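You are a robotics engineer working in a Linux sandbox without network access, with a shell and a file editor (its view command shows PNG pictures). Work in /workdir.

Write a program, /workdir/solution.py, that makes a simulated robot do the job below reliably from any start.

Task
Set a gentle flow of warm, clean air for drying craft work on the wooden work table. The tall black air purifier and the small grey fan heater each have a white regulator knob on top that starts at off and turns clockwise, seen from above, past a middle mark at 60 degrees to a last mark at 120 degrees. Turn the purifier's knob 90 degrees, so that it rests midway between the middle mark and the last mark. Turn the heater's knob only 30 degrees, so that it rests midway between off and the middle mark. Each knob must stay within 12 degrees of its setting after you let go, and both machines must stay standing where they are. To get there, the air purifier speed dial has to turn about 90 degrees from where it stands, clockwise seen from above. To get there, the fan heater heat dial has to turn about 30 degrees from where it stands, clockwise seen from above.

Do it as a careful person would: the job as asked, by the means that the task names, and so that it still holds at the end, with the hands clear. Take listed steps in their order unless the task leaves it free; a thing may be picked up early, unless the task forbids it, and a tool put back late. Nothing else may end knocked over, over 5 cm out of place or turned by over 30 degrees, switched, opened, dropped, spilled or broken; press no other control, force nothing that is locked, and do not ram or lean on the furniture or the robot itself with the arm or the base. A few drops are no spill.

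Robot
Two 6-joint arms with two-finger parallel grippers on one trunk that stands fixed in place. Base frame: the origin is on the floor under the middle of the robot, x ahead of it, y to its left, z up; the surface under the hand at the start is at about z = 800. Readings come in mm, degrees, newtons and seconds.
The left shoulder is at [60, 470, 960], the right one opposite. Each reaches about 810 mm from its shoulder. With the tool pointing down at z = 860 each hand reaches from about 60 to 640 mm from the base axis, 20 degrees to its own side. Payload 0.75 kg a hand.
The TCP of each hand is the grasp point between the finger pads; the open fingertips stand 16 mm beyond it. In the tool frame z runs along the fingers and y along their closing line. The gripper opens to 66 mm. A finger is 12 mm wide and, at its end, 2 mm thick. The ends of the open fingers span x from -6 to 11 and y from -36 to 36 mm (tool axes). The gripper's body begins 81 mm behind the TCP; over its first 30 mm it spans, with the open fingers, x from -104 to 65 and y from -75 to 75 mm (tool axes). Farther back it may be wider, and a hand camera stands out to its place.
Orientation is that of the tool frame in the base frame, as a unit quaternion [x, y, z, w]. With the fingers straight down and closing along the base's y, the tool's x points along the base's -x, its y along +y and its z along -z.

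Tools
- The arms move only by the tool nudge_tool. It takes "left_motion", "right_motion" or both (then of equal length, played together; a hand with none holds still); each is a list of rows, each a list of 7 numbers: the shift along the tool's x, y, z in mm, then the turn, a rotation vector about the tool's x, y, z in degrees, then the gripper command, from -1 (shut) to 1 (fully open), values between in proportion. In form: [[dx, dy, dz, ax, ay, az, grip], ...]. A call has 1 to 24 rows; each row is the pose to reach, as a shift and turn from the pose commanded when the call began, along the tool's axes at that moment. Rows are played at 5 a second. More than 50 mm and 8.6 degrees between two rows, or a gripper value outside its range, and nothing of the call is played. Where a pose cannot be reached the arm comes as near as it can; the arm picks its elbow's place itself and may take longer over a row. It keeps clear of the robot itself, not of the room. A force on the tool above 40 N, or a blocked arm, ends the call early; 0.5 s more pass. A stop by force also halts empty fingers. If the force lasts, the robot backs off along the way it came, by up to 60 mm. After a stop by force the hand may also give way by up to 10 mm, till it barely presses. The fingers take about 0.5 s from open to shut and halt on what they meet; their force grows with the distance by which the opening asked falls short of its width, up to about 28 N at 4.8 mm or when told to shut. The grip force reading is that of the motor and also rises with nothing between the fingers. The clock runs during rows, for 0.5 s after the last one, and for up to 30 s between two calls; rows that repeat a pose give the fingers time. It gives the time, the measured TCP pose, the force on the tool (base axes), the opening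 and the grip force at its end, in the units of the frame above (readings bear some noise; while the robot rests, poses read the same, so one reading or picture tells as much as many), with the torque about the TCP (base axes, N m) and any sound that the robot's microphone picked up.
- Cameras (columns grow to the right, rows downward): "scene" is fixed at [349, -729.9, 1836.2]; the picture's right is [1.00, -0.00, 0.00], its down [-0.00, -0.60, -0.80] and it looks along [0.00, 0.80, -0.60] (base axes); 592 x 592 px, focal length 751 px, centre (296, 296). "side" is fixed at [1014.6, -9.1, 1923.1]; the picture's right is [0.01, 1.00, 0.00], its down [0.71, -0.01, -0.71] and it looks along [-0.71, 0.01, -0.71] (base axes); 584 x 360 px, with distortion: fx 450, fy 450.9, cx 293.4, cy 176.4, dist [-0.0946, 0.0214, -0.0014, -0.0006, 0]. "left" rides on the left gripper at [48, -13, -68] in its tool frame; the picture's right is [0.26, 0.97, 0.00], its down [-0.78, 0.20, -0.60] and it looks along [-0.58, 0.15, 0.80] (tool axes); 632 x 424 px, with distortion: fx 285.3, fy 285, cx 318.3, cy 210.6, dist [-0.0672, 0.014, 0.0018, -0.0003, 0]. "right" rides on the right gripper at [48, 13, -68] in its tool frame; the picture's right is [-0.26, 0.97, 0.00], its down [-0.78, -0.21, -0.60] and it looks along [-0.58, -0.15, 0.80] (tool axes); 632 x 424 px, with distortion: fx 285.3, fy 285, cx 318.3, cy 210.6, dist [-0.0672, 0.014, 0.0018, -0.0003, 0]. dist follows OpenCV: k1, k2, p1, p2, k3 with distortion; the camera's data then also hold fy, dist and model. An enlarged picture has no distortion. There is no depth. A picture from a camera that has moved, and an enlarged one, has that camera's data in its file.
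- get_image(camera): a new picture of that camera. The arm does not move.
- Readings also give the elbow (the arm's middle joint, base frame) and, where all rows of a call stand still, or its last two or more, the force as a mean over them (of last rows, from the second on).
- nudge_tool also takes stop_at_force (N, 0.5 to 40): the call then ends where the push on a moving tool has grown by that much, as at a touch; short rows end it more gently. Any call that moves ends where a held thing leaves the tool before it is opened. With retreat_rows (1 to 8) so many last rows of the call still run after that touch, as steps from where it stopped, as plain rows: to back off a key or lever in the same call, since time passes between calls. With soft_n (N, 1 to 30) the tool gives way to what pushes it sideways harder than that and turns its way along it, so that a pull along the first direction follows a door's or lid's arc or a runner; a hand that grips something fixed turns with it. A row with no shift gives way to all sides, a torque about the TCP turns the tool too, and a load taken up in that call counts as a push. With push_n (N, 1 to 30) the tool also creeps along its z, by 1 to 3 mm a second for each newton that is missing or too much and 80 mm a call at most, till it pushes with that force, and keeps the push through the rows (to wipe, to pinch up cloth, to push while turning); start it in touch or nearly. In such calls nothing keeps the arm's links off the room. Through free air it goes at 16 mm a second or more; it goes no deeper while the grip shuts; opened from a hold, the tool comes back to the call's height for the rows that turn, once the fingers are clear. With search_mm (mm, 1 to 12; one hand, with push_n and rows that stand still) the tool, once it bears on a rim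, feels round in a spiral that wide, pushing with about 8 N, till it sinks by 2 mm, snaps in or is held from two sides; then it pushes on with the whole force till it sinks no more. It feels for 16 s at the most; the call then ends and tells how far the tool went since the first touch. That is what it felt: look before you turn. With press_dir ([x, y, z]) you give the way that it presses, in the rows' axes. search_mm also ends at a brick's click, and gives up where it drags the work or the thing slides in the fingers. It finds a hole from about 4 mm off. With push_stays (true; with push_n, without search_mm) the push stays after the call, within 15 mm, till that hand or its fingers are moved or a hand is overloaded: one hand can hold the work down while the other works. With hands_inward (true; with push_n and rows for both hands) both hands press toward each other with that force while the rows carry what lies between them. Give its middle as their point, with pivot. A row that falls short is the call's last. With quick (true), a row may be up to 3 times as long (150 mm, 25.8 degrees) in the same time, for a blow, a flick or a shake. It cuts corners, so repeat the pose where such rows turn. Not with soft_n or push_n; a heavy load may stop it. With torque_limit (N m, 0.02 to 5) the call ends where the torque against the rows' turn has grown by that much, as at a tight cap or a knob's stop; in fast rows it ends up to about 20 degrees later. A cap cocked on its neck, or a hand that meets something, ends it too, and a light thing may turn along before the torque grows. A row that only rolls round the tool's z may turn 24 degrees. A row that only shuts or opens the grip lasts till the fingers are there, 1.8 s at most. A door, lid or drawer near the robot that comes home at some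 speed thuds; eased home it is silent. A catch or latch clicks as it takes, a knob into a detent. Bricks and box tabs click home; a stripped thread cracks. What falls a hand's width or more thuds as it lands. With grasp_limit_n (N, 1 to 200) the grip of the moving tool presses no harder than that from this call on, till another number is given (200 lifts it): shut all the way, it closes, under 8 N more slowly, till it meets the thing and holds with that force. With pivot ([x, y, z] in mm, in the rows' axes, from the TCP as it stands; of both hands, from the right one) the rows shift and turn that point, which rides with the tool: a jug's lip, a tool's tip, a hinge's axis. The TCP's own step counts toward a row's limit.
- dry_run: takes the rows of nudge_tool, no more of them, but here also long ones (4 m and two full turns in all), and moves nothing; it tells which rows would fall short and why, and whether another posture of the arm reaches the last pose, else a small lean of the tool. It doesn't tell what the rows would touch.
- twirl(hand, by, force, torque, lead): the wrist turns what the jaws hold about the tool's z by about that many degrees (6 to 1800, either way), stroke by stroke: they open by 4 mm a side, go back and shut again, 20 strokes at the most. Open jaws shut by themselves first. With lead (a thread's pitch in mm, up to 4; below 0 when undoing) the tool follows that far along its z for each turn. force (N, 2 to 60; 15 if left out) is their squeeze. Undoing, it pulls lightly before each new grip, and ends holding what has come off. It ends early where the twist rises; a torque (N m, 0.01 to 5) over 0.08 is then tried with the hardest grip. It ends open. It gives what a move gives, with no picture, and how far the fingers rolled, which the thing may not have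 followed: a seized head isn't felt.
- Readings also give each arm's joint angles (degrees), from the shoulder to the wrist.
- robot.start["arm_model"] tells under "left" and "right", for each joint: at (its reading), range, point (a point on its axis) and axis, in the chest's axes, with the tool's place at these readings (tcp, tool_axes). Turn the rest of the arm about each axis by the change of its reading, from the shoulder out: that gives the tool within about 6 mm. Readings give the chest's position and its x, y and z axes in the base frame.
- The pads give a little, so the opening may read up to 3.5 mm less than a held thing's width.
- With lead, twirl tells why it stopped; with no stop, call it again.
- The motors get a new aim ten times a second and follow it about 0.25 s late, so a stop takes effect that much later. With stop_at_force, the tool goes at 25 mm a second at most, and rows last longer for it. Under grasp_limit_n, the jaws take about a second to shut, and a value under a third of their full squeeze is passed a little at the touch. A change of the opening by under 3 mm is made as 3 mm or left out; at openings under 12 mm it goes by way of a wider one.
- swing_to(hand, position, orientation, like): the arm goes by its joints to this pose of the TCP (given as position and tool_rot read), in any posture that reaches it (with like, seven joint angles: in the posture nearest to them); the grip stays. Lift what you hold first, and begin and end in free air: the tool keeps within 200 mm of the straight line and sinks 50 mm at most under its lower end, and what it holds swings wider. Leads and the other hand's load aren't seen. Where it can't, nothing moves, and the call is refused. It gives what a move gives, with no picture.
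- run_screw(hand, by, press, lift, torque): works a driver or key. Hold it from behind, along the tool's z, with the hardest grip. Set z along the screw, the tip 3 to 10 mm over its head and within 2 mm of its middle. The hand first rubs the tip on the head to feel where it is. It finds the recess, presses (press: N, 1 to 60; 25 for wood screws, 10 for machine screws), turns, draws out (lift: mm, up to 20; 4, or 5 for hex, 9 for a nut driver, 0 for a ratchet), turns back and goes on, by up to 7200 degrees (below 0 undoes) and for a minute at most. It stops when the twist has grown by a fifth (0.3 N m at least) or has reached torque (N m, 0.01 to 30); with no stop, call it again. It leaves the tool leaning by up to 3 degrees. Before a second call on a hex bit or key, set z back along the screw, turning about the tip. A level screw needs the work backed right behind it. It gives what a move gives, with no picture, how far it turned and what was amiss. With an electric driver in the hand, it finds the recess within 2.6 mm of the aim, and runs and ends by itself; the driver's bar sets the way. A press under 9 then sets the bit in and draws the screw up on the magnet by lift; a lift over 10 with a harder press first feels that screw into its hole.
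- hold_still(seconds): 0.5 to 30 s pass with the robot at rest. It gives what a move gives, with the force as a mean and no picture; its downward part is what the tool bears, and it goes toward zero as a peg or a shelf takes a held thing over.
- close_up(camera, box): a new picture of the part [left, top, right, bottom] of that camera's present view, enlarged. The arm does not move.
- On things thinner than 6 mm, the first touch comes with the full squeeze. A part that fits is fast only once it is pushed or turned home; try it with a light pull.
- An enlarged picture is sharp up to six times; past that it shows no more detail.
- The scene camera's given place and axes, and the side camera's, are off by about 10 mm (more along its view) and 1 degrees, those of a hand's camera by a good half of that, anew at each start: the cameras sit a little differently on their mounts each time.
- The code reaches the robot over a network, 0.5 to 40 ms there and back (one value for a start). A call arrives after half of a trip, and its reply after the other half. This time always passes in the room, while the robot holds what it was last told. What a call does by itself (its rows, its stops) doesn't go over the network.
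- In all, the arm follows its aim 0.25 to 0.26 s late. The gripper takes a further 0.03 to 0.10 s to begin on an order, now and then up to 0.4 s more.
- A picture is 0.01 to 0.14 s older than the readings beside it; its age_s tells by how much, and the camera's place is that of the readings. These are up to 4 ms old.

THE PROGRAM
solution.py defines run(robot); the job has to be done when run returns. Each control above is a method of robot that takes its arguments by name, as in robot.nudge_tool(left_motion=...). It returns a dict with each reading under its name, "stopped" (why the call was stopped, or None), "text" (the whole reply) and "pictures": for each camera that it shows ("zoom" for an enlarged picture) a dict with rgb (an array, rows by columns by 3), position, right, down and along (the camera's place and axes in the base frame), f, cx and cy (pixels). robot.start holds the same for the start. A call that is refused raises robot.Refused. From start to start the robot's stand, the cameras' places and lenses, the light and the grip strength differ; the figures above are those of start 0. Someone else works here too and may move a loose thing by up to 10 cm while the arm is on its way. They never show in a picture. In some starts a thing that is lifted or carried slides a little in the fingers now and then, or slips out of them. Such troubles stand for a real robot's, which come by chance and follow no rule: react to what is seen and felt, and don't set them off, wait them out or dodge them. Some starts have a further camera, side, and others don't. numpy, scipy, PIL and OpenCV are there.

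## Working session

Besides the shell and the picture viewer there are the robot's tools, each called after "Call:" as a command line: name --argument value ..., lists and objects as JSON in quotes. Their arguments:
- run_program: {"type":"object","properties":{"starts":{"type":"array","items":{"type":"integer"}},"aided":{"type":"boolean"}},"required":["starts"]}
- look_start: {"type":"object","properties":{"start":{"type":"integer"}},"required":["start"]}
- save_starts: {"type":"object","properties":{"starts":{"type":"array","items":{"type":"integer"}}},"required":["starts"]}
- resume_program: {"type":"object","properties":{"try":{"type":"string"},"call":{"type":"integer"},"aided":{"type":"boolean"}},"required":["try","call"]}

Start 0 reads:
t: 0.0
left_position: [300.4, 469.7, 1158.2]
left_tool_rot: [-0.001, 1.0, 0.0, -0.003]
left_ft_force: [-0.3, 0.5, 1.0]
left_wrist_torque: [-0.01, 0.03, 0.0]
left_grip_width: 66.0
left_grip_force: 0.1
left_joint angles: [0.1, -19.3, 0.0, 90.8, 0.0, 108.9, 0.1]
left_elbow: [16.9, 469.9, 1263.1]
right_position: [300.7, -469.6, 1158.4]
right_tool_rot: [0.002, 1.0, 0.001, -0.003]
right_ft_force: [0.0, -1.1, -1.0]
right_wrist_torque: [0.03, 0.02, -0.01]
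right_grip_width: 66.0
right_grip_force: 0.0
right_joint angles: [0.0, -19.3, 0.0, 90.7, 0.1, 108.9, 0.2]
right_elbow: [17.0, -470.1, 1263.0]
chest position: [-0.1, -0.1, 959.9]
chest axes: [[1.0, 0.0, 0.0], [0.0, 1.0, 0.0], [0.0, 0.0, 1.0]]
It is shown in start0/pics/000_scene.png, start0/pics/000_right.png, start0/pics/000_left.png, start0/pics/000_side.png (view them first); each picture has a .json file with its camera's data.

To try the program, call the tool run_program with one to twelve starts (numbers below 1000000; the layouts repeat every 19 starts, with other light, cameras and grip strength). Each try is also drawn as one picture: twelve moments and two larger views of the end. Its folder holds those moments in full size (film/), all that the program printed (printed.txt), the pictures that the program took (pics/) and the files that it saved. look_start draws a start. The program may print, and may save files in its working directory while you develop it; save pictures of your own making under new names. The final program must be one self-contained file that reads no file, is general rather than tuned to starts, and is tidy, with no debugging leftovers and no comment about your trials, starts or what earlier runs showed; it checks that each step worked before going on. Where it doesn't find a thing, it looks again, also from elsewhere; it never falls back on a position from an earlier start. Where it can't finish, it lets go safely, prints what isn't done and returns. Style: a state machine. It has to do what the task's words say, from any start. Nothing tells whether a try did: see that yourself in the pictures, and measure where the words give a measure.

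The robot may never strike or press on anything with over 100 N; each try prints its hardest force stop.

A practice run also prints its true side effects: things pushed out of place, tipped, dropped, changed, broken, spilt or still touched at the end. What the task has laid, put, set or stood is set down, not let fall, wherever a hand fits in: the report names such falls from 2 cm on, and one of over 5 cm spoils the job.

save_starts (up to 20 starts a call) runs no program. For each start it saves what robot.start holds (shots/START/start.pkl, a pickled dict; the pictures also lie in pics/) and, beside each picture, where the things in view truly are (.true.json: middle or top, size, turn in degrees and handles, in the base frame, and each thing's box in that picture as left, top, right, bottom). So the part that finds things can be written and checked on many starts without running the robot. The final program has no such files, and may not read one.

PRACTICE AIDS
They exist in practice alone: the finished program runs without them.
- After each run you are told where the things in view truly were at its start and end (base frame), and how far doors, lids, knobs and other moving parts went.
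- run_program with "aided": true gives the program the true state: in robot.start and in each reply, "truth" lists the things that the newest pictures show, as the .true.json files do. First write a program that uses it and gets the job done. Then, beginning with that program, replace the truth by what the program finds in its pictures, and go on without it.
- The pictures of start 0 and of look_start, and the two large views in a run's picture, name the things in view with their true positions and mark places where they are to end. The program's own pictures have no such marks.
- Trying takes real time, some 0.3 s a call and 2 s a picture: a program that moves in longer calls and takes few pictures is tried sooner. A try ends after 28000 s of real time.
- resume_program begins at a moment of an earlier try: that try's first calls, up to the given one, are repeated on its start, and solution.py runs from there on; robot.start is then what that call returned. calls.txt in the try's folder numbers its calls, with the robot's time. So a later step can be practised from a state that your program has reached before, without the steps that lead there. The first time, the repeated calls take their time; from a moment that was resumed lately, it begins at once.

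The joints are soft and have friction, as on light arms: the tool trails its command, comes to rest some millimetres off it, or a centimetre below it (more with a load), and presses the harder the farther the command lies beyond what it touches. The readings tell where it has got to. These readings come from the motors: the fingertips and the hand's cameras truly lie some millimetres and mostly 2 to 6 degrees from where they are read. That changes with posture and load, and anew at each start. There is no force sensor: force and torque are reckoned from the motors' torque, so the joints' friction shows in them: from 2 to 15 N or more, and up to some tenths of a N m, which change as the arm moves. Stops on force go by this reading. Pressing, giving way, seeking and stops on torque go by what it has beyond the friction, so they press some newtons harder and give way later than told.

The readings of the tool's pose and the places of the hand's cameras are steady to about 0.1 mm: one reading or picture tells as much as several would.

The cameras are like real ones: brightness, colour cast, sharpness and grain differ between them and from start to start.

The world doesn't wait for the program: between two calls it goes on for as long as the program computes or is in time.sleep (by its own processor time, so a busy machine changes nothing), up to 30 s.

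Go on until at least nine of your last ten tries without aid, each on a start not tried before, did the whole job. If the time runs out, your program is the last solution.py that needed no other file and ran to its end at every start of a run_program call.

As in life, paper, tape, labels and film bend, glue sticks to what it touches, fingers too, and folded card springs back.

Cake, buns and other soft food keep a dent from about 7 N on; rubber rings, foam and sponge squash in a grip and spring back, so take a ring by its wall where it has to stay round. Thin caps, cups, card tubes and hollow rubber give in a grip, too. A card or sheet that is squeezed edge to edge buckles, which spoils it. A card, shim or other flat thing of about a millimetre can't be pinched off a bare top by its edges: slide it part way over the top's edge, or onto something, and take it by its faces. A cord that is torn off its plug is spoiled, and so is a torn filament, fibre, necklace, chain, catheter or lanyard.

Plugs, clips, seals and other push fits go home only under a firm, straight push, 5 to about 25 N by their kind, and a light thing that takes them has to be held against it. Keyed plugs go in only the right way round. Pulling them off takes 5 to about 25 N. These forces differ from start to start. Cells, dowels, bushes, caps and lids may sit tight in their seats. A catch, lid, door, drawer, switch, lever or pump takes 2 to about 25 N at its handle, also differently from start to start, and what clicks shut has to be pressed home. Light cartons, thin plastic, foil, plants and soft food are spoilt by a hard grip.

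```bash
cd /workdir; ls -laR . | head -50; cat start0/pics/*.json; nproc; free -g; python3 -c "import cv2, scipy, numpy; print(cv2.__version__, scipy.__version__, numpy.__version__)"
```

```text
.:
total 16
drwxr-xr-x  4 agent agent 4096 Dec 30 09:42 .
drwxr-xr-x 22 root  root  4096 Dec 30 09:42 ..
drwxr-xr-x  2 agent agent 4096 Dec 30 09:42 pics
drwxr-xr-x  3 agent agent 4096 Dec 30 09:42 start0

./pics:
total 8
drwxr-xr-x 2 agent agent 4096 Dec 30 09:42 .
drwxr-xr-x 4 agent agent 4096 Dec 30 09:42 ..

./start0:
total 12
drwxr-xr-x 3 agent agent 4096 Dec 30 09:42 .
drwxr-xr-x 4 agent agent 4096 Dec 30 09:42 ..
drwxr-xr-x 2 agent agent 4096 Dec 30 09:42 pics

./start0/pics:
total 1424
drwxr-xr-x 2 agent agent   4096 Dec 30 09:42 .
drwxr-xr-x 3 agent agent   4096 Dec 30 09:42 ..
-rw-r--r-- 1 agent agent    273 Jan  1  1970 000_left.json
-rw-r--r-- 1 agent agent 344062 Jan  1  1970 000_left.png
-rw-r--r-- 1 agent agent    275 Jan  1  1970 000_right.json
-rw-r--r-- 1 agent agent 298253 Jan  1  1970 000_right.png
-rw-r--r-- 1 agent agent    192 Jan  1  1970 000_scene.json
-rw-r--r-- 1 agent agent 447569 Jan  1  1970 000_scene.png
-rw-r--r-- 1 agent agent    273 Jan  1  1970 000_side.json
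-rw-r--r-- 1 agent agent 337179 Jan  1  1970 000_side.png
{"position": [253.2, 456.2, 1226.5], "right": [-0.2563, 0.9666, 0.0019], "down": [0.7793, 0.2055, 0.592], "along": [0.5718, 0.1532, -0.8059], "f": 285.3, "cx": 318.3, "cy": 210.6, "fy": 285.0, "dist": [-0.0672, 0.014, 0.0018, -0.0003, 0], "model": "radial", "age_s": 0.035}{"position": [254.3, -457.8, 1226.4], "right": [0.2601, 0.9656, 0.0003], "down": [0.7778, -0.2097, 0.5924], "along": [0.572, -0.1539, -0.8056], "f": 285.3, "cx": 318.3, "cy": 210.6, "fy": 285.0, "dist": [-0.0672, 0.014, 0.0018, -0.0003, 0], "model": "radial", "age_s": 0.036}{"position": [349.0, -729.9, 1836.2], "right": [1.0, -0.0011, 0.0], "down": [-0.0006, -0.603, -0.7977], "along": [0.0008, 0.7977, -0.603], "f": 751.0, "cx": 296.0, "cy": 296.0, "age_s": 0.067}{"position": [1014.6, -9.1, 1923.1], "right": [0.0113, 0.9999, 0.0], "down": [0.7056, -0.008, -0.7085], "along": [-0.7085, 0.008, -0.7057], "f": 450.0, "cx": 293.4, "cy": 176.4, "fy": 450.9, "dist": [-0.0946, 0.0214, -0.0014, -0.0006, 0], "model": "radial", "age_s": 0.104}2
               total        used        free      shared  buff/cache   available
Mem:               3           0           3           0           0           3
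Swap:              0           0           0
4.12.0 1.16.1 2.3.5
```

View /workdir/start0/pics/000_scene.png

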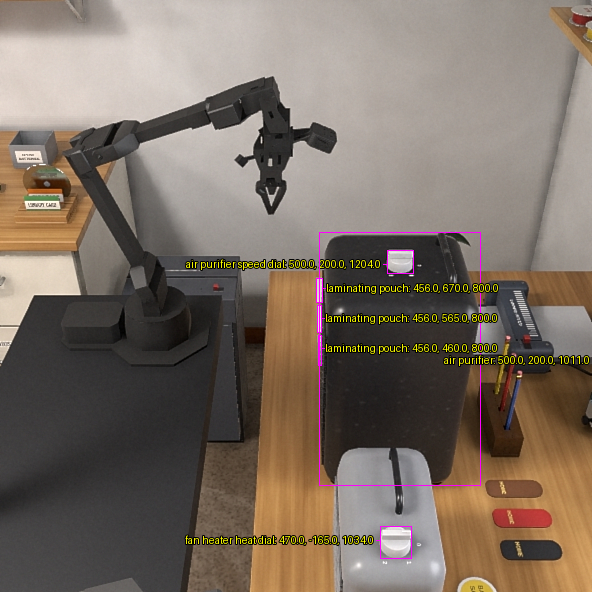

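View /workdir/start0/pics/000_right.png

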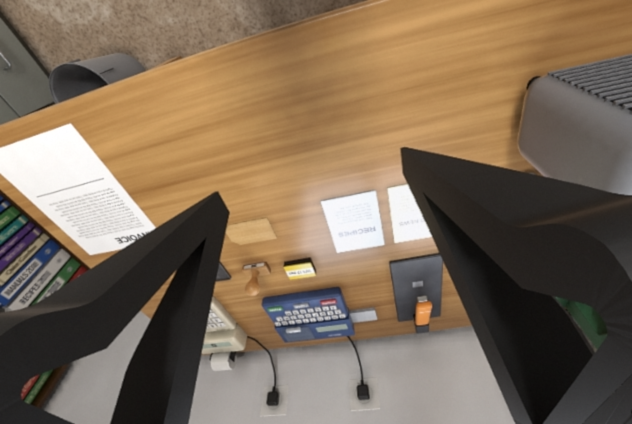

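View /workdir/start0/pics/000_left.png

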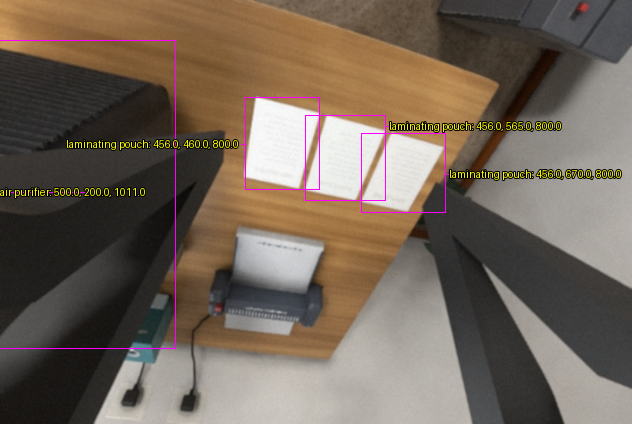

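View /workdir/start0/pics/000_side.png

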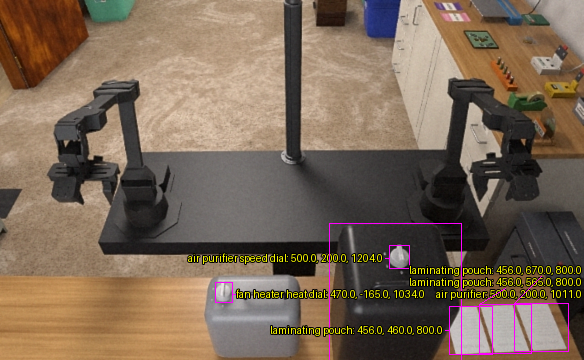

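Call:
save_starts --starts '[0,1,2,3,4,5,6,7,8,9,10,11,12,13,14,15,16,17,18]'

```text
shots/0: start.pkl, pics/000_scene.true.json, pics/000_right.true.json, pics/000_left.true.json, pics/000_side.true.json
shots/1: start.pkl, pics/000_scene.true.json, pics/000_right.true.json, pics/000_left.true.json, pics/000_side.true.json
shots/2: start.pkl, pics/000_scene.true.json, pics/000_right.true.json, pics/000_left.true.json, pics/000_side.true.json
shots/3: start.pkl, pics/000_scene.true.json, pics/000_right.true.json, pics/000_left.true.json, pics/000_side.true.json
shots/4: start.pkl, pics/000_scene.true.json, pics/000_right.true.json, pics/000_left.true.json, pics/000_side.true.json
shots/5: start.pkl, pics/000_scene.true.json, pics/000_right.true.json, pics/000_left.true.json, pics/000_side.true.json
shots/6: start.pkl, pics/000_scene.true.json, pics/000_right.true.json, pics/000_left.true.json, pics/000_side.true.json
shots/7: start.pkl, pics/000_scene.true.json, pics/000_right.true.json, pics/000_left.true.json, pics/000_side.true.json
shots/8: start.pkl, pics/000_scene.true.json, pics/000_right.true.json, pics/000_left.true.json, pics/000_side.true.json
shots/9: start.pkl, pics/000_scene.true.json, pics/000_right.true.json, pics/000_left.true.json, pics/000_side.true.json
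shots/10: start.pkl, pics/000_scene.true.json, pics/000_right.true.json, pics/000_left.true.json, pics/000_side.true.json
shots/11: start.pkl, pics/000_scene.true.json, pics/000_right.true.json, pics/000_left.true.json, pics/000_side.true.json
shots/12: start.pkl, pics/000_scene.true.json, pics/000_right.true.json, pics/000_left.true.json, pics/000_side.true.json
shots/13: start.pkl, pics/000_scene.true.json, pics/000_right.true.json, pics/000_left.true.json, pics/000_side.true.json
shots/14: start.pkl, pics/000_scene.true.json, pics/000_right.true.json, pics/000_left.true.json, pics/000_side.true.json
shots/15: start.pkl, pics/000_scene.true.json, pics/000_right.true.json, pics/000_left.true.json, pics/000_side.true.json
shots/16: start.pkl, pics/000_scene.true.json, pics/000_right.true.json, pics/000_left.true.json, pics/000_side.true.json
shots/17: start.pkl, pics/000_scene.true.json, pics/000_right.true.json, pics/000_left.true.json, pics/000_side.true.json
shots/18: start.pkl, pics/000_scene.true.json, pics/000_right.true.json, pics/000_left.true.json, pics/000_side.true.json
```

```bash
cd /workdir; ls -R shots/0; cat shots/0/pics/000_scene.true.json; echo; python3 -c "
import pickle,numpy as np
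s=pickle.load(open('shots/0/start.pkl','rb'))
for k,v in s.items():
    if k=='pictures':
        for c,p in v.items(): print(c,{a:(b if a!='rgb' else b.shape) for a,b in p.items()})
    else: print(k,v)
"
```

```text
shots/0:
pics
start.pkl

shots/0/pics:
000_left.json
000_left.png
000_left.true.json
000_right.json
000_right.png
000_right.true.json
000_scene.json
000_scene.png
000_scene.true.json
000_side.json
000_side.png
000_side.true.json
{"time_s": 0.0, "things": [{"name": "air purifier speed dial", "centre": [500.0, 200.0, 1204.0], "handles": [[500.0, 200.0, 1203.0]], "moves": "turns", "axis": [0.0, 0.0, -1.0], "pivot": [500.0, 200.0, 1193.0], "now": 0.0, "shut_open": [0.0, 120.0], "box": [387, 250, 413, 273]}, {"name": "fan heater heat dial", "centre": [470.0, -165.0, 1034.0], "handles": [[470.0, -165.0, 1033.0]], "moves": "turns", "axis": [0.0, 0.0, -1.0], "pivot": [470.0, -165.0, 1023.0], "now": 0.0, "shut_open": [0.0, 120.0], "box": [380, 526, 411, 558]}, {"name": "air purifier", "centre": [500.0, 200.0, 1011.0], "size": [220.0, 220.0, 422.0], "yaw": -90.0, "tilt": 0, "foot_top_z": [800.0, 1222.0], "handles": [[568.0, 200.0, 1214.0]], "box": [319, 232, 480, 485]}, {"name": "laminating pouch", "centre": [456.0, 460.0, 800.0], "size": [94.0, 136.0, 1.0], "yaw": -90.0, "tilt": 0, "foot_top_z": [800.0, 801.0], "box": [318, 335, 321, 365]}, {"name": "laminating pouch", "centre": [456.0, 565.0, 800.0], "size": [94.0, 136.0, 1.0], "yaw": -90.0, "tilt": 0, "foot_top_z": [800.0, 801.0], "box": [317, 305, 321, 332]}, {"name": "laminating pouch", "centre": [456.0, 670.0, 800.0], "size": [94.0, 136.0, 1.0], "yaw": -90.0, "tilt": 0, "foot_top_z": [800.0, 801.0], "box": [316, 278, 322, 302]}]}
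stopped None
text t: 0.0
left_position: [300.4, 469.7, 1158.2]
left_tool_rot: [-0.001, 1.0, 0.0, -0.003]
left_ft_force: [-0.3, 0.5, 1.0]
left_wrist_torque: [-0.01, 0.03, 0.0]
left_grip_width: 66.0
left_grip_force: 0.1
left_joint angles: [0.1, -19.3, 0.0, 90.8, 0.0, 108.9, 0.1]
left_elbow: [16.9, 469.9, 1263.1]
right_position: [300.7, -469.6, 1158.4]
right_tool_rot: [0.002, 1.0, 0.001, -0.003]
right_ft_force: [0.0, -1.1, -1.0]
right_wrist_torque: [0.03, 0.02, -0.01]
right_grip_width: 66.0
right_grip_force: 0.0
right_joint angles: [0.0, -19.3, 0.0, 90.7, 0.1, 108.9, 0.2]
right_elbow: [17.0, -470.1, 1263.0]
chest position: [-0.1, -0.1, 959.9]
chest axes: [[1.0, 0.0, 0.0], [0.0, 1.0, 0.0], [0.0, 0.0, 1.0]]
t 0.0
left_position [300.4, 469.7, 1158.2]
left_tool_rot [-0.001, 1.0, 0.0, -0.003]
left_ft_force [-0.3, 0.5, 1.0]
left_wrist_torque [-0.01, 0.03, 0.0]
left_grip_width 66.0
left_grip_force 0.1
left_joint angles [0.1, -19.3, 0.0, 90.8, 0.0, 108.9, 0.1]
left_elbow [16.9, 469.9, 1263.1]
right_position [300.7, -469.6, 1158.4]
right_tool_rot [0.002, 1.0, 0.001, -0.003]
right_ft_force [0.0, -1.1, -1.0]
right_wrist_torque [0.03, 0.02, -0.01]
right_grip_width 66.0
right_grip_force 0.0
right_joint angles [0.0, -19.3, 0.0, 90.7, 0.1, 108.9, 0.2]
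right_elbow [17.0, -470.1, 1263.0]
chest position [-0.1, -0.1, 959.9]
chest axes [[1.0, 0.0, 0.0], [0.0, 1.0, 0.0], [0.0, 0.0, 1.0]]
scene {'position': array([ 349. , -729.9, 1836.2]), 'right': array([ 1.    , -0.0011,  0.    ]), 'down': array([-6.000e-04, -6.030e-01, -7.977e-01]), 'along': array([ 0.0008,  0.7977, -0.603 ]), 'f': 751.0, 'cx': 296.0, 'cy': 296.0, 'age_s': 0.067, 'rgb': (592, 592, 3)}
right {'position': array([ 254.3, -457.8, 1226.4]), 'right': array([2.601e-01, 9.656e-01, 3.000e-04]), 'down': array([ 0.7778, -0.2097,  0.5924]), 'along': array([ 0.572 , -0.1539, -0.8056]), 'f': 285.3, 'cx': 318.3, 'cy': 210.6, 'fy': 285.0, 'dist': array([-0.0672,  0.014 ,  0.0018, -0.0003,  0.    ]), 'model': 'radial', 'age_s': 0.036, 'rgb': (424, 632, 3)}
left {'position': array([ 253.2,  456.2, 1226.5]), 'right': array([-0.2563,  0.9666,  0.0019]), 'down': array([0.7793, 0.2055, 0.592 ]), 'along': array([ 0.5718,  0.1532, -0.8059]), 'f': 285.3, 'cx': 318.3, 'cy': 210.6, 'fy': 285.0, 'dist': array([-0.0672,  0.014 ,  0.0018, -0.0003,  0.    ]), 'model': 'radial', 'age_s': 0.035, 'rgb': (424, 632, 3)}
side {'position': array([1014.6,   -9.1, 1923.1]), 'right': array([0.0113, 0.9999, 0.    ]), 'down': array([ 0.7056, -0.008 , -0.7085]), 'along': array([-0.7085,  0.008 , -0.7057]), 'f': 450.0, 'cx': 293.4, 'cy': 176.4, 'fy': 450.9, 'dist': array([-0.0946,  0.0214, -0.0014, -0.0006,  0.    ]), 'model': 'radial', 'age_s': 0.104, 'rgb': (360, 584, 3)}
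arm_model {'left': {'at': [0.12, -19.28, 0.0, 90.81, -0.03, 108.88, 0.12], 'range': [[-175.0, 175.0], [-104.0, 70.0], [0.0, 0.0], [2.0, 178.0], [-175.0, 175.0], [-105.0, 126.0], [-175.0, 175.0]], 'point': [[60.0, 470.0, -48.0], [60.0, 470.0, 0.0], [60.0, 470.0, 0.0], [17.2, 470.1, 302.8], [206.9, 469.7, 366.2], [301.7, 469.5, 397.9], [301.0, 469.6, 293.1]], 'axis': [[0.0, 0.0, -1.0], [0.002, 1.0, 0.0], [0.0, 0.0, 0.0], [0.002, 1.0, 0.0], [-0.9485, 0.0019, -0.3167], [0.0019, 1.0, 0.0005], [0.0073, -0.0005, 1.0]], 'slides': [False, False, False, False, False, False, False], 'tcp': [300.3, 469.6, 198.1], 'tool_axes': [[-1.0, -0.0011, 0.0065], [-0.0011, 1.0, 0.0005], [-0.0065, 0.0005, -1.0]]}, 'right': {'at': [0.0, -19.26, 0.0, 90.73, 0.11, 108.88, 0.17], 'range': [[-175.0, 175.0], [-104.0, 70.0], [0.0, 0.0], [2.0, 178.0], [-175.0, 175.0], [-105.0, 126.0], [-175.0, 175.0]], 'point': [[60.0, -470.0, -48.1], [60.0, -470.0, 0.0], [60.0, -470.0, 0.0], [17.3, -470.0, 302.9], [206.9, -470.0, 366.4], [301.7, -470.0, 398.2], [301.1, -469.8, 293.4]], 'axis': [[0.0, 0.0, 1.0], [0.0, 1.0, 0.0], [0.0, 0.0, 0.0], [0.0, 1.0, 0.0], [0.9482, 0.0, 0.3177], [-0.0006, 1.0, 0.0019], [-0.0063, 0.0019, -1.0]], 'slides': [False, False, False, False, False, False, False], 'tcp': [300.6, -469.6, 198.4], 'tool_axes': [[-1.0, 0.0031, 0.0055], [0.0031, 1.0, 0.0019], [-0.0055, 0.0019, -1.0]]}}
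```

```bash
cd /workdir; python3 -c "
import pickle,numpy as np,json,glob
for i in range(19):
    s=pickle.load(open(f'shots/{i}/start.pkl','rb'))
    t={}
    for f in glob.glob(f'shots/{i}/pics/*.true.json'):
        j=json.load(open(f))
        for o in (j if isinstance(j,list) else j.get('things',j)):
            t[o['name']]=o
    print(i,list(s['pictures']),s['pictures']['scene']['position'],s['pictures']['scene']['along'],s['pictures']['scene']['f'],s['pictures']['scene']['rgb'].shape,s['left_position'],s['right_position'],s['chest position'])
    for n,o in t.items():
        if 'pouch' not in n: print('    ',{k:v for k,v in o.items() if k!='box'})
"
```

```text
0 ['scene', 'right', 'left', 'side'] [ 349.  -729.9 1836.2] [ 0.0008  0.7977 -0.603 ] 751.0 (592, 592, 3) [300.4, 469.7, 1158.2] [300.7, -469.6, 1158.4] [-0.1, -0.1, 959.9]
     {'name': 'air purifier speed dial', 'centre': [500.0, 200.0, 1204.0], 'handles': [[500.0, 200.0, 1203.0]], 'moves': 'turns', 'axis': [0.0, 0.0, -1.0], 'pivot': [500.0, 200.0, 1193.0], 'now': 0.0, 'shut_open': [0.0, 120.0]}
     {'name': 'fan heater heat dial', 'centre': [470.0, -165.0, 1034.0], 'handles': [[470.0, -165.0, 1033.0]], 'moves': 'turns', 'axis': [0.0, 0.0, -1.0], 'pivot': [470.0, -165.0, 1023.0], 'now': 0.0, 'shut_open': [0.0, 120.0]}
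     {'name': 'air purifier', 'centre': [500.0, 200.0, 1011.0], 'size': [220.0, 220.0, 422.0], 'yaw': -90.0, 'tilt': 0, 'foot_top_z': [800.0, 1222.0], 'handles': [[568.0, 200.0, 1214.0]]}
1 ['scene', 'right', 'left', 'side'] [1035.4  961.4 1942.7] [-0.4937 -0.6593 -0.5671] 813.3 (592, 592, 3) [300.5, 470.3, 1158.3] [300.5, -469.9, 1157.9] [0.1, -0.1, 960.2]
     {'name': 'air purifier speed dial', 'centre': [650.0, 200.0, 1204.0], 'handles': [[650.0, 200.0, 1203.0]], 'moves': 'turns', 'axis': [0.0, 0.0, -1.0], 'pivot': [650.0, 200.0, 1193.0], 'now': 0.0, 'shut_open': [0.0, 120.0]}
     {'name': 'fan heater heat dial', 'centre': [620.0, -165.0, 1034.0], 'handles': [[620.0, -165.0, 1033.0]], 'moves': 'turns', 'axis': [0.0, 0.0, -1.0], 'pivot': [620.0, -165.0, 1023.0], 'now': 0.0, 'shut_open': [0.0, 120.0]}
2 ['scene', 'right', 'left', 'side'] [ 362.4 -758.9 1786.9] [-0.0685  0.8246 -0.5615] 745.5 (592, 592, 3) [300.3, 469.6, 1158.4] [300.1, -469.6, 1158.3] [-0.2, 0.1, 960.1]
     {'name': 'air purifier speed dial', 'centre': [450.0, 200.0, 1204.0], 'handles': [[450.0, 200.0, 1203.0]], 'moves': 'turns', 'axis': [0.0, 0.0, -1.0], 'pivot': [450.0, 200.0, 1193.0], 'now': 0.0, 'shut_open': [0.0, 120.0]}
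     {'name': 'fan heater heat dial', 'centre': [420.0, -165.0, 1034.0], 'handles': [[420.0, -165.0, 1033.0]], 'moves': 'turns', 'axis': [0.0, 0.0, -1.0], 'pivot': [420.0, -165.0, 1023.0], 'now': 0.0, 'shut_open': [0.0, 120.0]}
     {'name': 'air purifier', 'centre': [450.0, 200.0, 1011.0], 'size': [220.0, 220.0, 422.0], 'yaw': -90.0, 'tilt': 0, 'foot_top_z': [800.0, 1222.0], 'handles': [[518.0, 200.0, 1214.0]]}
3 ['scene', 'right', 'left', 'side'] [ 864.3  551.  1816.2] [-0.5991 -0.4749 -0.6446] 664.9 (592, 592, 3) [300.3, 469.6, 1158.4] [300.5, -470.5, 1158.3] [0.1, -0.0, 960.1]
     {'name': 'air purifier speed dial', 'centre': [500.0, 200.0, 1204.0], 'handles': [[500.0, 200.0, 1203.0]], 'moves': 'turns', 'axis': [0.0, 0.0, -1.0], 'pivot': [500.0, 200.0, 1193.0], 'now': 0.0, 'shut_open': [0.0, 120.0]}
     {'name': 'fan heater heat dial', 'centre': [470.0, -165.0, 1034.0], 'handles': [[470.0, -165.0, 1033.0]], 'moves': 'turns', 'axis': [0.0, 0.0, -1.0], 'pivot': [470.0, -165.0, 1023.0], 'now': 0.0, 'shut_open': [0.0, 120.0]}
     {'name': 'air purifier', 'centre': [500.0, 200.0, 1011.0], 'size': [220.0, 220.0, 422.0], 'yaw': -90.0, 'tilt': 0, 'foot_top_z': [800.0, 1222.0], 'handles': [[568.0, 200.0, 1214.0]]}
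4 ['scene', 'right', 'left', 'side'] [1025.6 -211.1 2015.1] [-0.5814  0.1654 -0.7966] 569.6 (592, 592, 3) [300.5, 469.6, 1158.3] [300.4, -470.2, 1158.7] [0.2, -0.1, 960.1]
     {'name': 'air purifier speed dial', 'centre': [650.0, 200.0, 1204.0], 'handles': [[650.0, 200.0, 1203.0]], 'moves': 'turns', 'axis': [0.0, 0.0, -1.0], 'pivot': [650.0, 200.0, 1193.0], 'now': 0.0, 'shut_open': [0.0, 120.0]}
     {'name': 'fan heater heat dial', 'centre': [620.0, -165.0, 1034.0], 'handles': [[620.0, -165.0, 1033.0]], 'moves': 'turns', 'axis': [0.0, 0.0, -1.0], 'pivot': [620.0, -165.0, 1023.0], 'now': 0.0, 'shut_open': [0.0, 120.0]}
5 ['scene', 'right', 'left', 'side'] [ 831.9  273.3 1976.2] [-0.5681 -0.2393 -0.7874] 560.0 (592, 592, 3) [300.2, 470.6, 1158.0] [300.4, -470.0, 1158.1] [0.0, -0.0, 959.9]
     {'name': 'air purifier speed dial', 'centre': [450.0, 200.0, 1204.0], 'handles': [[450.0, 200.0, 1203.0]], 'moves': 'turns', 'axis': [0.0, 0.0, -1.0], 'pivot': [450.0, 200.0, 1193.0], 'now': 0.0, 'shut_open': [0.0, 120.0]}
     {'name': 'fan heater heat dial', 'centre': [420.0, -165.0, 1034.0], 'handles': [[420.0, -165.0, 1033.0]], 'moves': 'turns', 'axis': [0.0, 0.0, -1.0], 'pivot': [420.0, -165.0, 1023.0], 'now': 0.0, 'shut_open': [0.0, 120.0]}
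     {'name': 'air purifier', 'centre': [450.0, 200.0, 1011.0], 'size': [220.0, 220.0, 422.0], 'yaw': -90.0, 'tilt': 0, 'foot_top_z': [800.0, 1222.0], 'handles': [[518.0, 200.0, 1214.0]]}
6 ['scene', 'right', 'left', 'side'] [ 990.  -183.5 1920.4] [-0.6916  0.1517 -0.7062] 545.4 (592, 592, 3) [300.4, 470.1, 1158.2] [300.2, -469.8, 1158.5] [0.1, -0.2, 960.1]
     {'name': 'air purifier speed dial', 'centre': [500.0, 200.0, 1204.0], 'handles': [[500.0, 200.0, 1203.0]], 'moves': 'turns', 'axis': [0.0, 0.0, -1.0], 'pivot': [500.0, 200.0, 1193.0], 'now': 0.0, 'shut_open': [0.0, 120.0]}
     {'name': 'fan heater heat dial', 'centre': [470.0, -165.0, 1034.0], 'handles': [[470.0, -165.0, 1033.0]], 'moves': 'turns', 'axis': [0.0, 0.0, -1.0], 'pivot': [470.0, -165.0, 1023.0], 'now': 0.0, 'shut_open': [0.0, 120.0]}
     {'name': 'air purifier', 'centre': [500.0, 200.0, 1011.0], 'size': [220.0, 220.0, 422.0], 'yaw': -90.0, 'tilt': 0, 'foot_top_z': [800.0, 1222.0], 'handles': [[568.0, 200.0, 1214.0]]}
7 ['scene', 'right', 'left', 'side'] [ 365.1  737.6 1859.3] [ 0.1654 -0.7531 -0.6368] 813.3 (592, 592, 3) [300.2, 470.1, 1158.2] [300.4, -470.5, 1158.7] [0.2, -0.1, 959.9]
     {'name': 'air purifier speed dial', 'centre': [650.0, 200.0, 1204.0], 'handles': [[650.0, 200.0, 1203.0]], 'moves': 'turns', 'axis': [0.0, 0.0, -1.0], 'pivot': [650.0, 200.0, 1193.0], 'now': 0.0, 'shut_open': [0.0, 120.0]}
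     {'name': 'fan heater heat dial', 'centre': [620.0, -165.0, 1034.0], 'handles': [[620.0, -165.0, 1033.0]], 'moves': 'turns', 'axis': [0.0, 0.0, -1.0], 'pivot': [620.0, -165.0, 1023.0], 'now': 0.0, 'shut_open': [0.0, 120.0]}
8 ['scene', 'right', 'left', 'side'] [ 427.5 -589.8 1963.9] [-0.1281  0.6547 -0.745 ] 756.8 (592, 592, 3) [300.6, 470.1, 1158.1] [300.6, -470.1, 1158.3] [-0.2, -0.0, 960.1]
     {'name': 'air purifier speed dial', 'centre': [450.0, 200.0, 1204.0], 'handles': [[450.0, 200.0, 1203.0]], 'moves': 'turns', 'axis': [0.0, 0.0, -1.0], 'pivot': [450.0, 200.0, 1193.0], 'now': 0.0, 'shut_open': [0.0, 120.0]}
     {'name': 'fan heater heat dial', 'centre': [420.0, -165.0, 1034.0], 'handles': [[420.0, -165.0, 1033.0]], 'moves': 'turns', 'axis': [0.0, 0.0, -1.0], 'pivot': [420.0, -165.0, 1023.0], 'now': 0.0, 'shut_open': [0.0, 120.0]}
     {'name': 'air purifier', 'centre': [450.0, 200.0, 1011.0], 'size': [220.0, 220.0, 422.0], 'yaw': -90.0, 'tilt': 0, 'foot_top_z': [800.0, 1222.0], 'handles': [[518.0, 200.0, 1214.0]]}
9 ['scene', 'right', 'left', 'side'] [1079.5 -371.9 1713.2] [-0.8021  0.3139 -0.508 ] 561.1 (592, 592, 3) [300.6, 469.6, 1158.1] [300.6, -469.7, 1158.2] [-0.1, 0.1, 960.0]
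     {'name': 'air purifier speed dial', 'centre': [500.0, 200.0, 1204.0], 'handles': [[500.0, 200.0, 1203.0]], 'moves': 'turns', 'axis': [0.0, 0.0, -1.0], 'pivot': [500.0, 200.0, 1193.0], 'now': 0.0, 'shut_open': [0.0, 120.0]}
     {'name': 'fan heater heat dial', 'centre': [470.0, -165.0, 1034.0], 'handles': [[470.0, -165.0, 1033.0]], 'moves': 'turns', 'axis': [0.0, 0.0, -1.0], 'pivot': [470.0, -165.0, 1023.0], 'now': 0.0, 'shut_open': [0.0, 120.0]}
     {'name': 'air purifier', 'centre': [500.0, 200.0, 1011.0], 'size': [220.0, 220.0, 422.0], 'yaw': -90.0, 'tilt': 0, 'foot_top_z': [800.0, 1222.0], 'handles': [[568.0, 200.0, 1214.0]]}
10 ['scene', 'right', 'left', 'side'] [1115.4 -510.4 1753.1] [-0.7046  0.45   -0.5486] 541.5 (592, 592, 3) [300.5, 470.6, 1158.3] [300.2, -469.6, 1158.4] [0.1, -0.0, 960.0]
     {'name': 'air purifier speed dial', 'centre': [650.0, 200.0, 1204.0], 'handles': [[650.0, 200.0, 1203.0]], 'moves': 'turns', 'axis': [0.0, 0.0, -1.0], 'pivot': [650.0, 200.0, 1193.0], 'now': 0.0, 'shut_open': [0.0, 120.0]}
     {'name': 'fan heater heat dial', 'centre': [620.0, -165.0, 1034.0], 'handles': [[620.0, -165.0, 1033.0]], 'moves': 'turns', 'axis': [0.0, 0.0, -1.0], 'pivot': [620.0, -165.0, 1023.0], 'now': 0.0, 'shut_open': [0.0, 120.0]}
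11 ['scene', 'right', 'left', 'side'] [ 372.  -556.7 2000.7] [-0.0684  0.6271 -0.7759] 765.3 (592, 592, 3) [300.1, 469.6, 1158.7] [300.6, -469.7, 1158.4] [0.1, 0.1, 960.0]
     {'name': 'air purifier speed dial', 'centre': [450.0, 200.0, 1204.0], 'handles': [[450.0, 200.0, 1203.0]], 'moves': 'turns', 'axis': [0.0, 0.0, -1.0], 'pivot': [450.0, 200.0, 1193.0], 'now': 0.0, 'shut_open': [0.0, 120.0]}
     {'name': 'fan heater heat dial', 'centre': [420.0, -165.0, 1034.0], 'handles': [[420.0, -165.0, 1033.0]], 'moves': 'turns', 'axis': [0.0, 0.0, -1.0], 'pivot': [420.0, -165.0, 1023.0], 'now': 0.0, 'shut_open': [0.0, 120.0]}
     {'name': 'air purifier', 'centre': [450.0, 200.0, 1011.0], 'size': [220.0, 220.0, 422.0], 'yaw': -90.0, 'tilt': 0, 'foot_top_z': [800.0, 1222.0], 'handles': [[518.0, 200.0, 1214.0]]}
12 ['scene', 'right', 'left', 'side'] [ 886.5 -163.2 2011.6] [-0.5881  0.1353 -0.7974] 548.7 (592, 592, 3) [300.6, 469.4, 1158.2] [300.5, -469.4, 1158.6] [-0.0, -0.0, 959.9]
     {'name': 'air purifier speed dial', 'centre': [500.0, 200.0, 1204.0], 'handles': [[500.0, 200.0, 1203.0]], 'moves': 'turns', 'axis': [0.0, 0.0, -1.0], 'pivot': [500.0, 200.0, 1193.0], 'now': 0.0, 'shut_open': [0.0, 120.0]}
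     {'name': 'fan heater heat dial', 'centre': [470.0, -165.0, 1034.0], 'handles': [[470.0, -165.0, 1033.0]], 'moves': 'turns', 'axis': [0.0, 0.0, -1.0], 'pivot': [470.0, -165.0, 1023.0], 'now': 0.0, 'shut_open': [0.0, 120.0]}
     {'name': 'air purifier', 'centre': [500.0, 200.0, 1011.0], 'size': [220.0, 220.0, 422.0], 'yaw': -90.0, 'tilt': 0, 'foot_top_z': [800.0, 1222.0], 'handles': [[568.0, 200.0, 1214.0]]}
13 ['scene', 'right', 'left', 'side'] [ 434.7  636.9 1975.7] [ 0.0989 -0.6605 -0.7443] 813.3 (592, 592, 3) [300.2, 470.1, 1157.8] [300.7, -470.1, 1158.0] [-0.1, 0.1, 960.0]
     {'name': 'air purifier speed dial', 'centre': [650.0, 200.0, 1204.0], 'handles': [[650.0, 200.0, 1203.0]], 'moves': 'turns', 'axis': [0.0, 0.0, -1.0], 'pivot': [650.0, 200.0, 1193.0], 'now': 0.0, 'shut_open': [0.0, 120.0]}
     {'name': 'fan heater heat dial', 'centre': [620.0, -165.0, 1034.0], 'handles': [[620.0, -165.0, 1033.0]], 'moves': 'turns', 'axis': [0.0, 0.0, -1.0], 'pivot': [620.0, -165.0, 1023.0], 'now': 0.0, 'shut_open': [0.0, 120.0]}
14 ['scene', 'right', 'left', 'side'] [-229.5 -593.7 1724.6] [ 0.6476  0.5652 -0.511 ] 654.1 (592, 592, 3) [300.1, 470.1, 1158.2] [300.7, -469.7, 1158.2] [-0.1, -0.0, 960.1]
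     {'name': 'air purifier speed dial', 'centre': [450.0, 200.0, 1204.0], 'handles': [[450.0, 200.0, 1203.0]], 'moves': 'turns', 'axis': [0.0, 0.0, -1.0], 'pivot': [450.0, 200.0, 1193.0], 'now': 0.0, 'shut_open': [0.0, 120.0]}
     {'name': 'fan heater heat dial', 'centre': [420.0, -165.0, 1034.0], 'handles': [[420.0, -165.0, 1033.0]], 'moves': 'turns', 'axis': [0.0, 0.0, -1.0], 'pivot': [420.0, -165.0, 1023.0], 'now': 0.0, 'shut_open': [0.0, 120.0]}
     {'name': 'air purifier', 'centre': [450.0, 200.0, 1011.0], 'size': [220.0, 220.0, 422.0], 'yaw': -90.0, 'tilt': 0, 'foot_top_z': [800.0, 1222.0], 'handles': [[518.0, 200.0, 1214.0]]}
15 ['scene', 'right', 'left', 'side'] [ 943.9 -288.1 2045.9] [-0.4465  0.3503 -0.8234] 812.7 (592, 592, 3) [300.2, 469.5, 1157.7] [300.6, -469.6, 1158.2] [0.0, 0.0, 960.1]
     {'name': 'air purifier speed dial', 'centre': [650.0, 200.0, 1204.0], 'handles': [[650.0, 200.0, 1203.0]], 'moves': 'turns', 'axis': [0.0, 0.0, -1.0], 'pivot': [650.0, 200.0, 1193.0], 'now': 0.0, 'shut_open': [0.0, 120.0]}
     {'name': 'fan heater heat dial', 'centre': [620.0, -165.0, 1034.0], 'handles': [[620.0, -165.0, 1033.0]], 'moves': 'turns', 'axis': [0.0, 0.0, -1.0], 'pivot': [620.0, -165.0, 1023.0], 'now': 0.0, 'shut_open': [0.0, 120.0]}
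16 ['scene', 'right', 'left', 'side'] [  90.3 -723.2 1801.8] [ 0.2314  0.7222 -0.6519] 534.2 (592, 592, 3) [300.4, 470.5, 1158.1] [300.4, -470.3, 1158.2] [0.1, 0.0, 960.0]
     {'name': 'air purifier speed dial', 'centre': [450.0, 200.0, 1204.0], 'handles': [[450.0, 200.0, 1203.0]], 'moves': 'turns', 'axis': [0.0, 0.0, -1.0], 'pivot': [450.0, 200.0, 1193.0], 'now': 0.0, 'shut_open': [0.0, 120.0]}
     {'name': 'fan heater heat dial', 'centre': [420.0, -165.0, 1034.0], 'handles': [[420.0, -165.0, 1033.0]], 'moves': 'turns', 'axis': [0.0, 0.0, -1.0], 'pivot': [420.0, -165.0, 1023.0], 'now': 0.0, 'shut_open': [0.0, 120.0]}
     {'name': 'air purifier', 'centre': [450.0, 200.0, 1011.0], 'size': [220.0, 220.0, 422.0], 'yaw': -90.0, 'tilt': 0, 'foot_top_z': [800.0, 1222.0], 'handles': [[518.0, 200.0, 1214.0]]}
17 ['scene', 'right', 'left', 'side'] [ 901.6  751.4 2106.5] [-0.4599 -0.5119 -0.7256] 813.3 (592, 592, 3) [300.6, 470.6, 1158.3] [300.5, -469.6, 1158.5] [0.0, -0.1, 960.2]
     {'name': 'air purifier speed dial', 'centre': [450.0, 200.0, 1204.0], 'handles': [[450.0, 200.0, 1203.0]], 'moves': 'turns', 'axis': [0.0, 0.0, -1.0], 'pivot': [450.0, 200.0, 1193.0], 'now': 0.0, 'shut_open': [0.0, 120.0]}
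     {'name': 'fan heater heat dial', 'centre': [420.0, -165.0, 1034.0], 'handles': [[420.0, -165.0, 1033.0]], 'moves': 'turns', 'axis': [0.0, 0.0, -1.0], 'pivot': [420.0, -165.0, 1023.0], 'now': 0.0, 'shut_open': [0.0, 120.0]}
     {'name': 'air purifier', 'centre': [450.0, 200.0, 1011.0], 'size': [220.0, 220.0, 422.0], 'yaw': -90.0, 'tilt': 0, 'foot_top_z': [800.0, 1222.0], 'handles': [[518.0, 200.0, 1214.0]]}
18 ['scene', 'right', 'left', 'side'] [ 842.4  248.8 1978.6] [-0.58   -0.2171 -0.7852] 551.7 (592, 592, 3) [300.2, 470.1, 1158.7] [300.6, -469.7, 1158.2] [0.1, -0.1, 960.1]
     {'name': 'air purifier speed dial', 'centre': [450.0, 200.0, 1204.0], 'handles': [[450.0, 200.0, 1203.0]], 'moves': 'turns', 'axis': [0.0, 0.0, -1.0], 'pivot': [450.0, 200.0, 1193.0], 'now': 0.0, 'shut_open': [0.0, 120.0]}
     {'name': 'fan heater heat dial', 'centre': [420.0, -165.0, 1034.0], 'handles': [[420.0, -165.0, 1033.0]], 'moves': 'turns', 'axis': [0.0, 0.0, -1.0], 'pivot': [420.0, -165.0, 1023.0], 'now': 0.0, 'shut_open': [0.0, 120.0]}
     {'name': 'air purifier', 'centre': [450.0, 200.0, 1011.0], 'size': [220.0, 220.0, 422.0], 'yaw': -90.0, 'tilt': 0, 'foot_top_z': [800.0, 1222.0], 'handles': [[518.0, 200.0, 1214.0]]}
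```

```bash
cd /workdir; mkdir -p work; cat > work/mont.py <<'E'
import pickle,numpy as np,cv2,sys
def mont(ims,cols):
    h=max(i.shape[0] for i in ims);w=max(i.shape[1] for i in ims)
    rows=(len(ims)+cols-1)//cols
    M=np.zeros((rows*h,cols*w,3),np.uint8)
    for k,i in enumerate(ims):
        M[(k//cols)*h:(k//cols)*h+i.shape[0],(k%cols)*w:(k%cols)*w+i.shape[1]]=i
    return M
if __name__=='__main__':
  for cam in ['scene','side']:
    for part,rng in enumerate([range(0,9),range(9,19)]):
        ims=[]
        for i in rng:
            s=pickle.load(open(f'shots/{i}/start.pkl','rb'))
            im=s['pictures'][cam]['rgb'][:,:,::-1].copy()
            cv2.putText(im,str(i),(5,25),0,0.8,(0,255,255),2)
            ims.append(im)
        cv2.imwrite(f'work/m_{cam}_{part}.png',mont(ims,3 if part==0 else 4))
E
python3 work/mont.py
```

```text
(no output)
```

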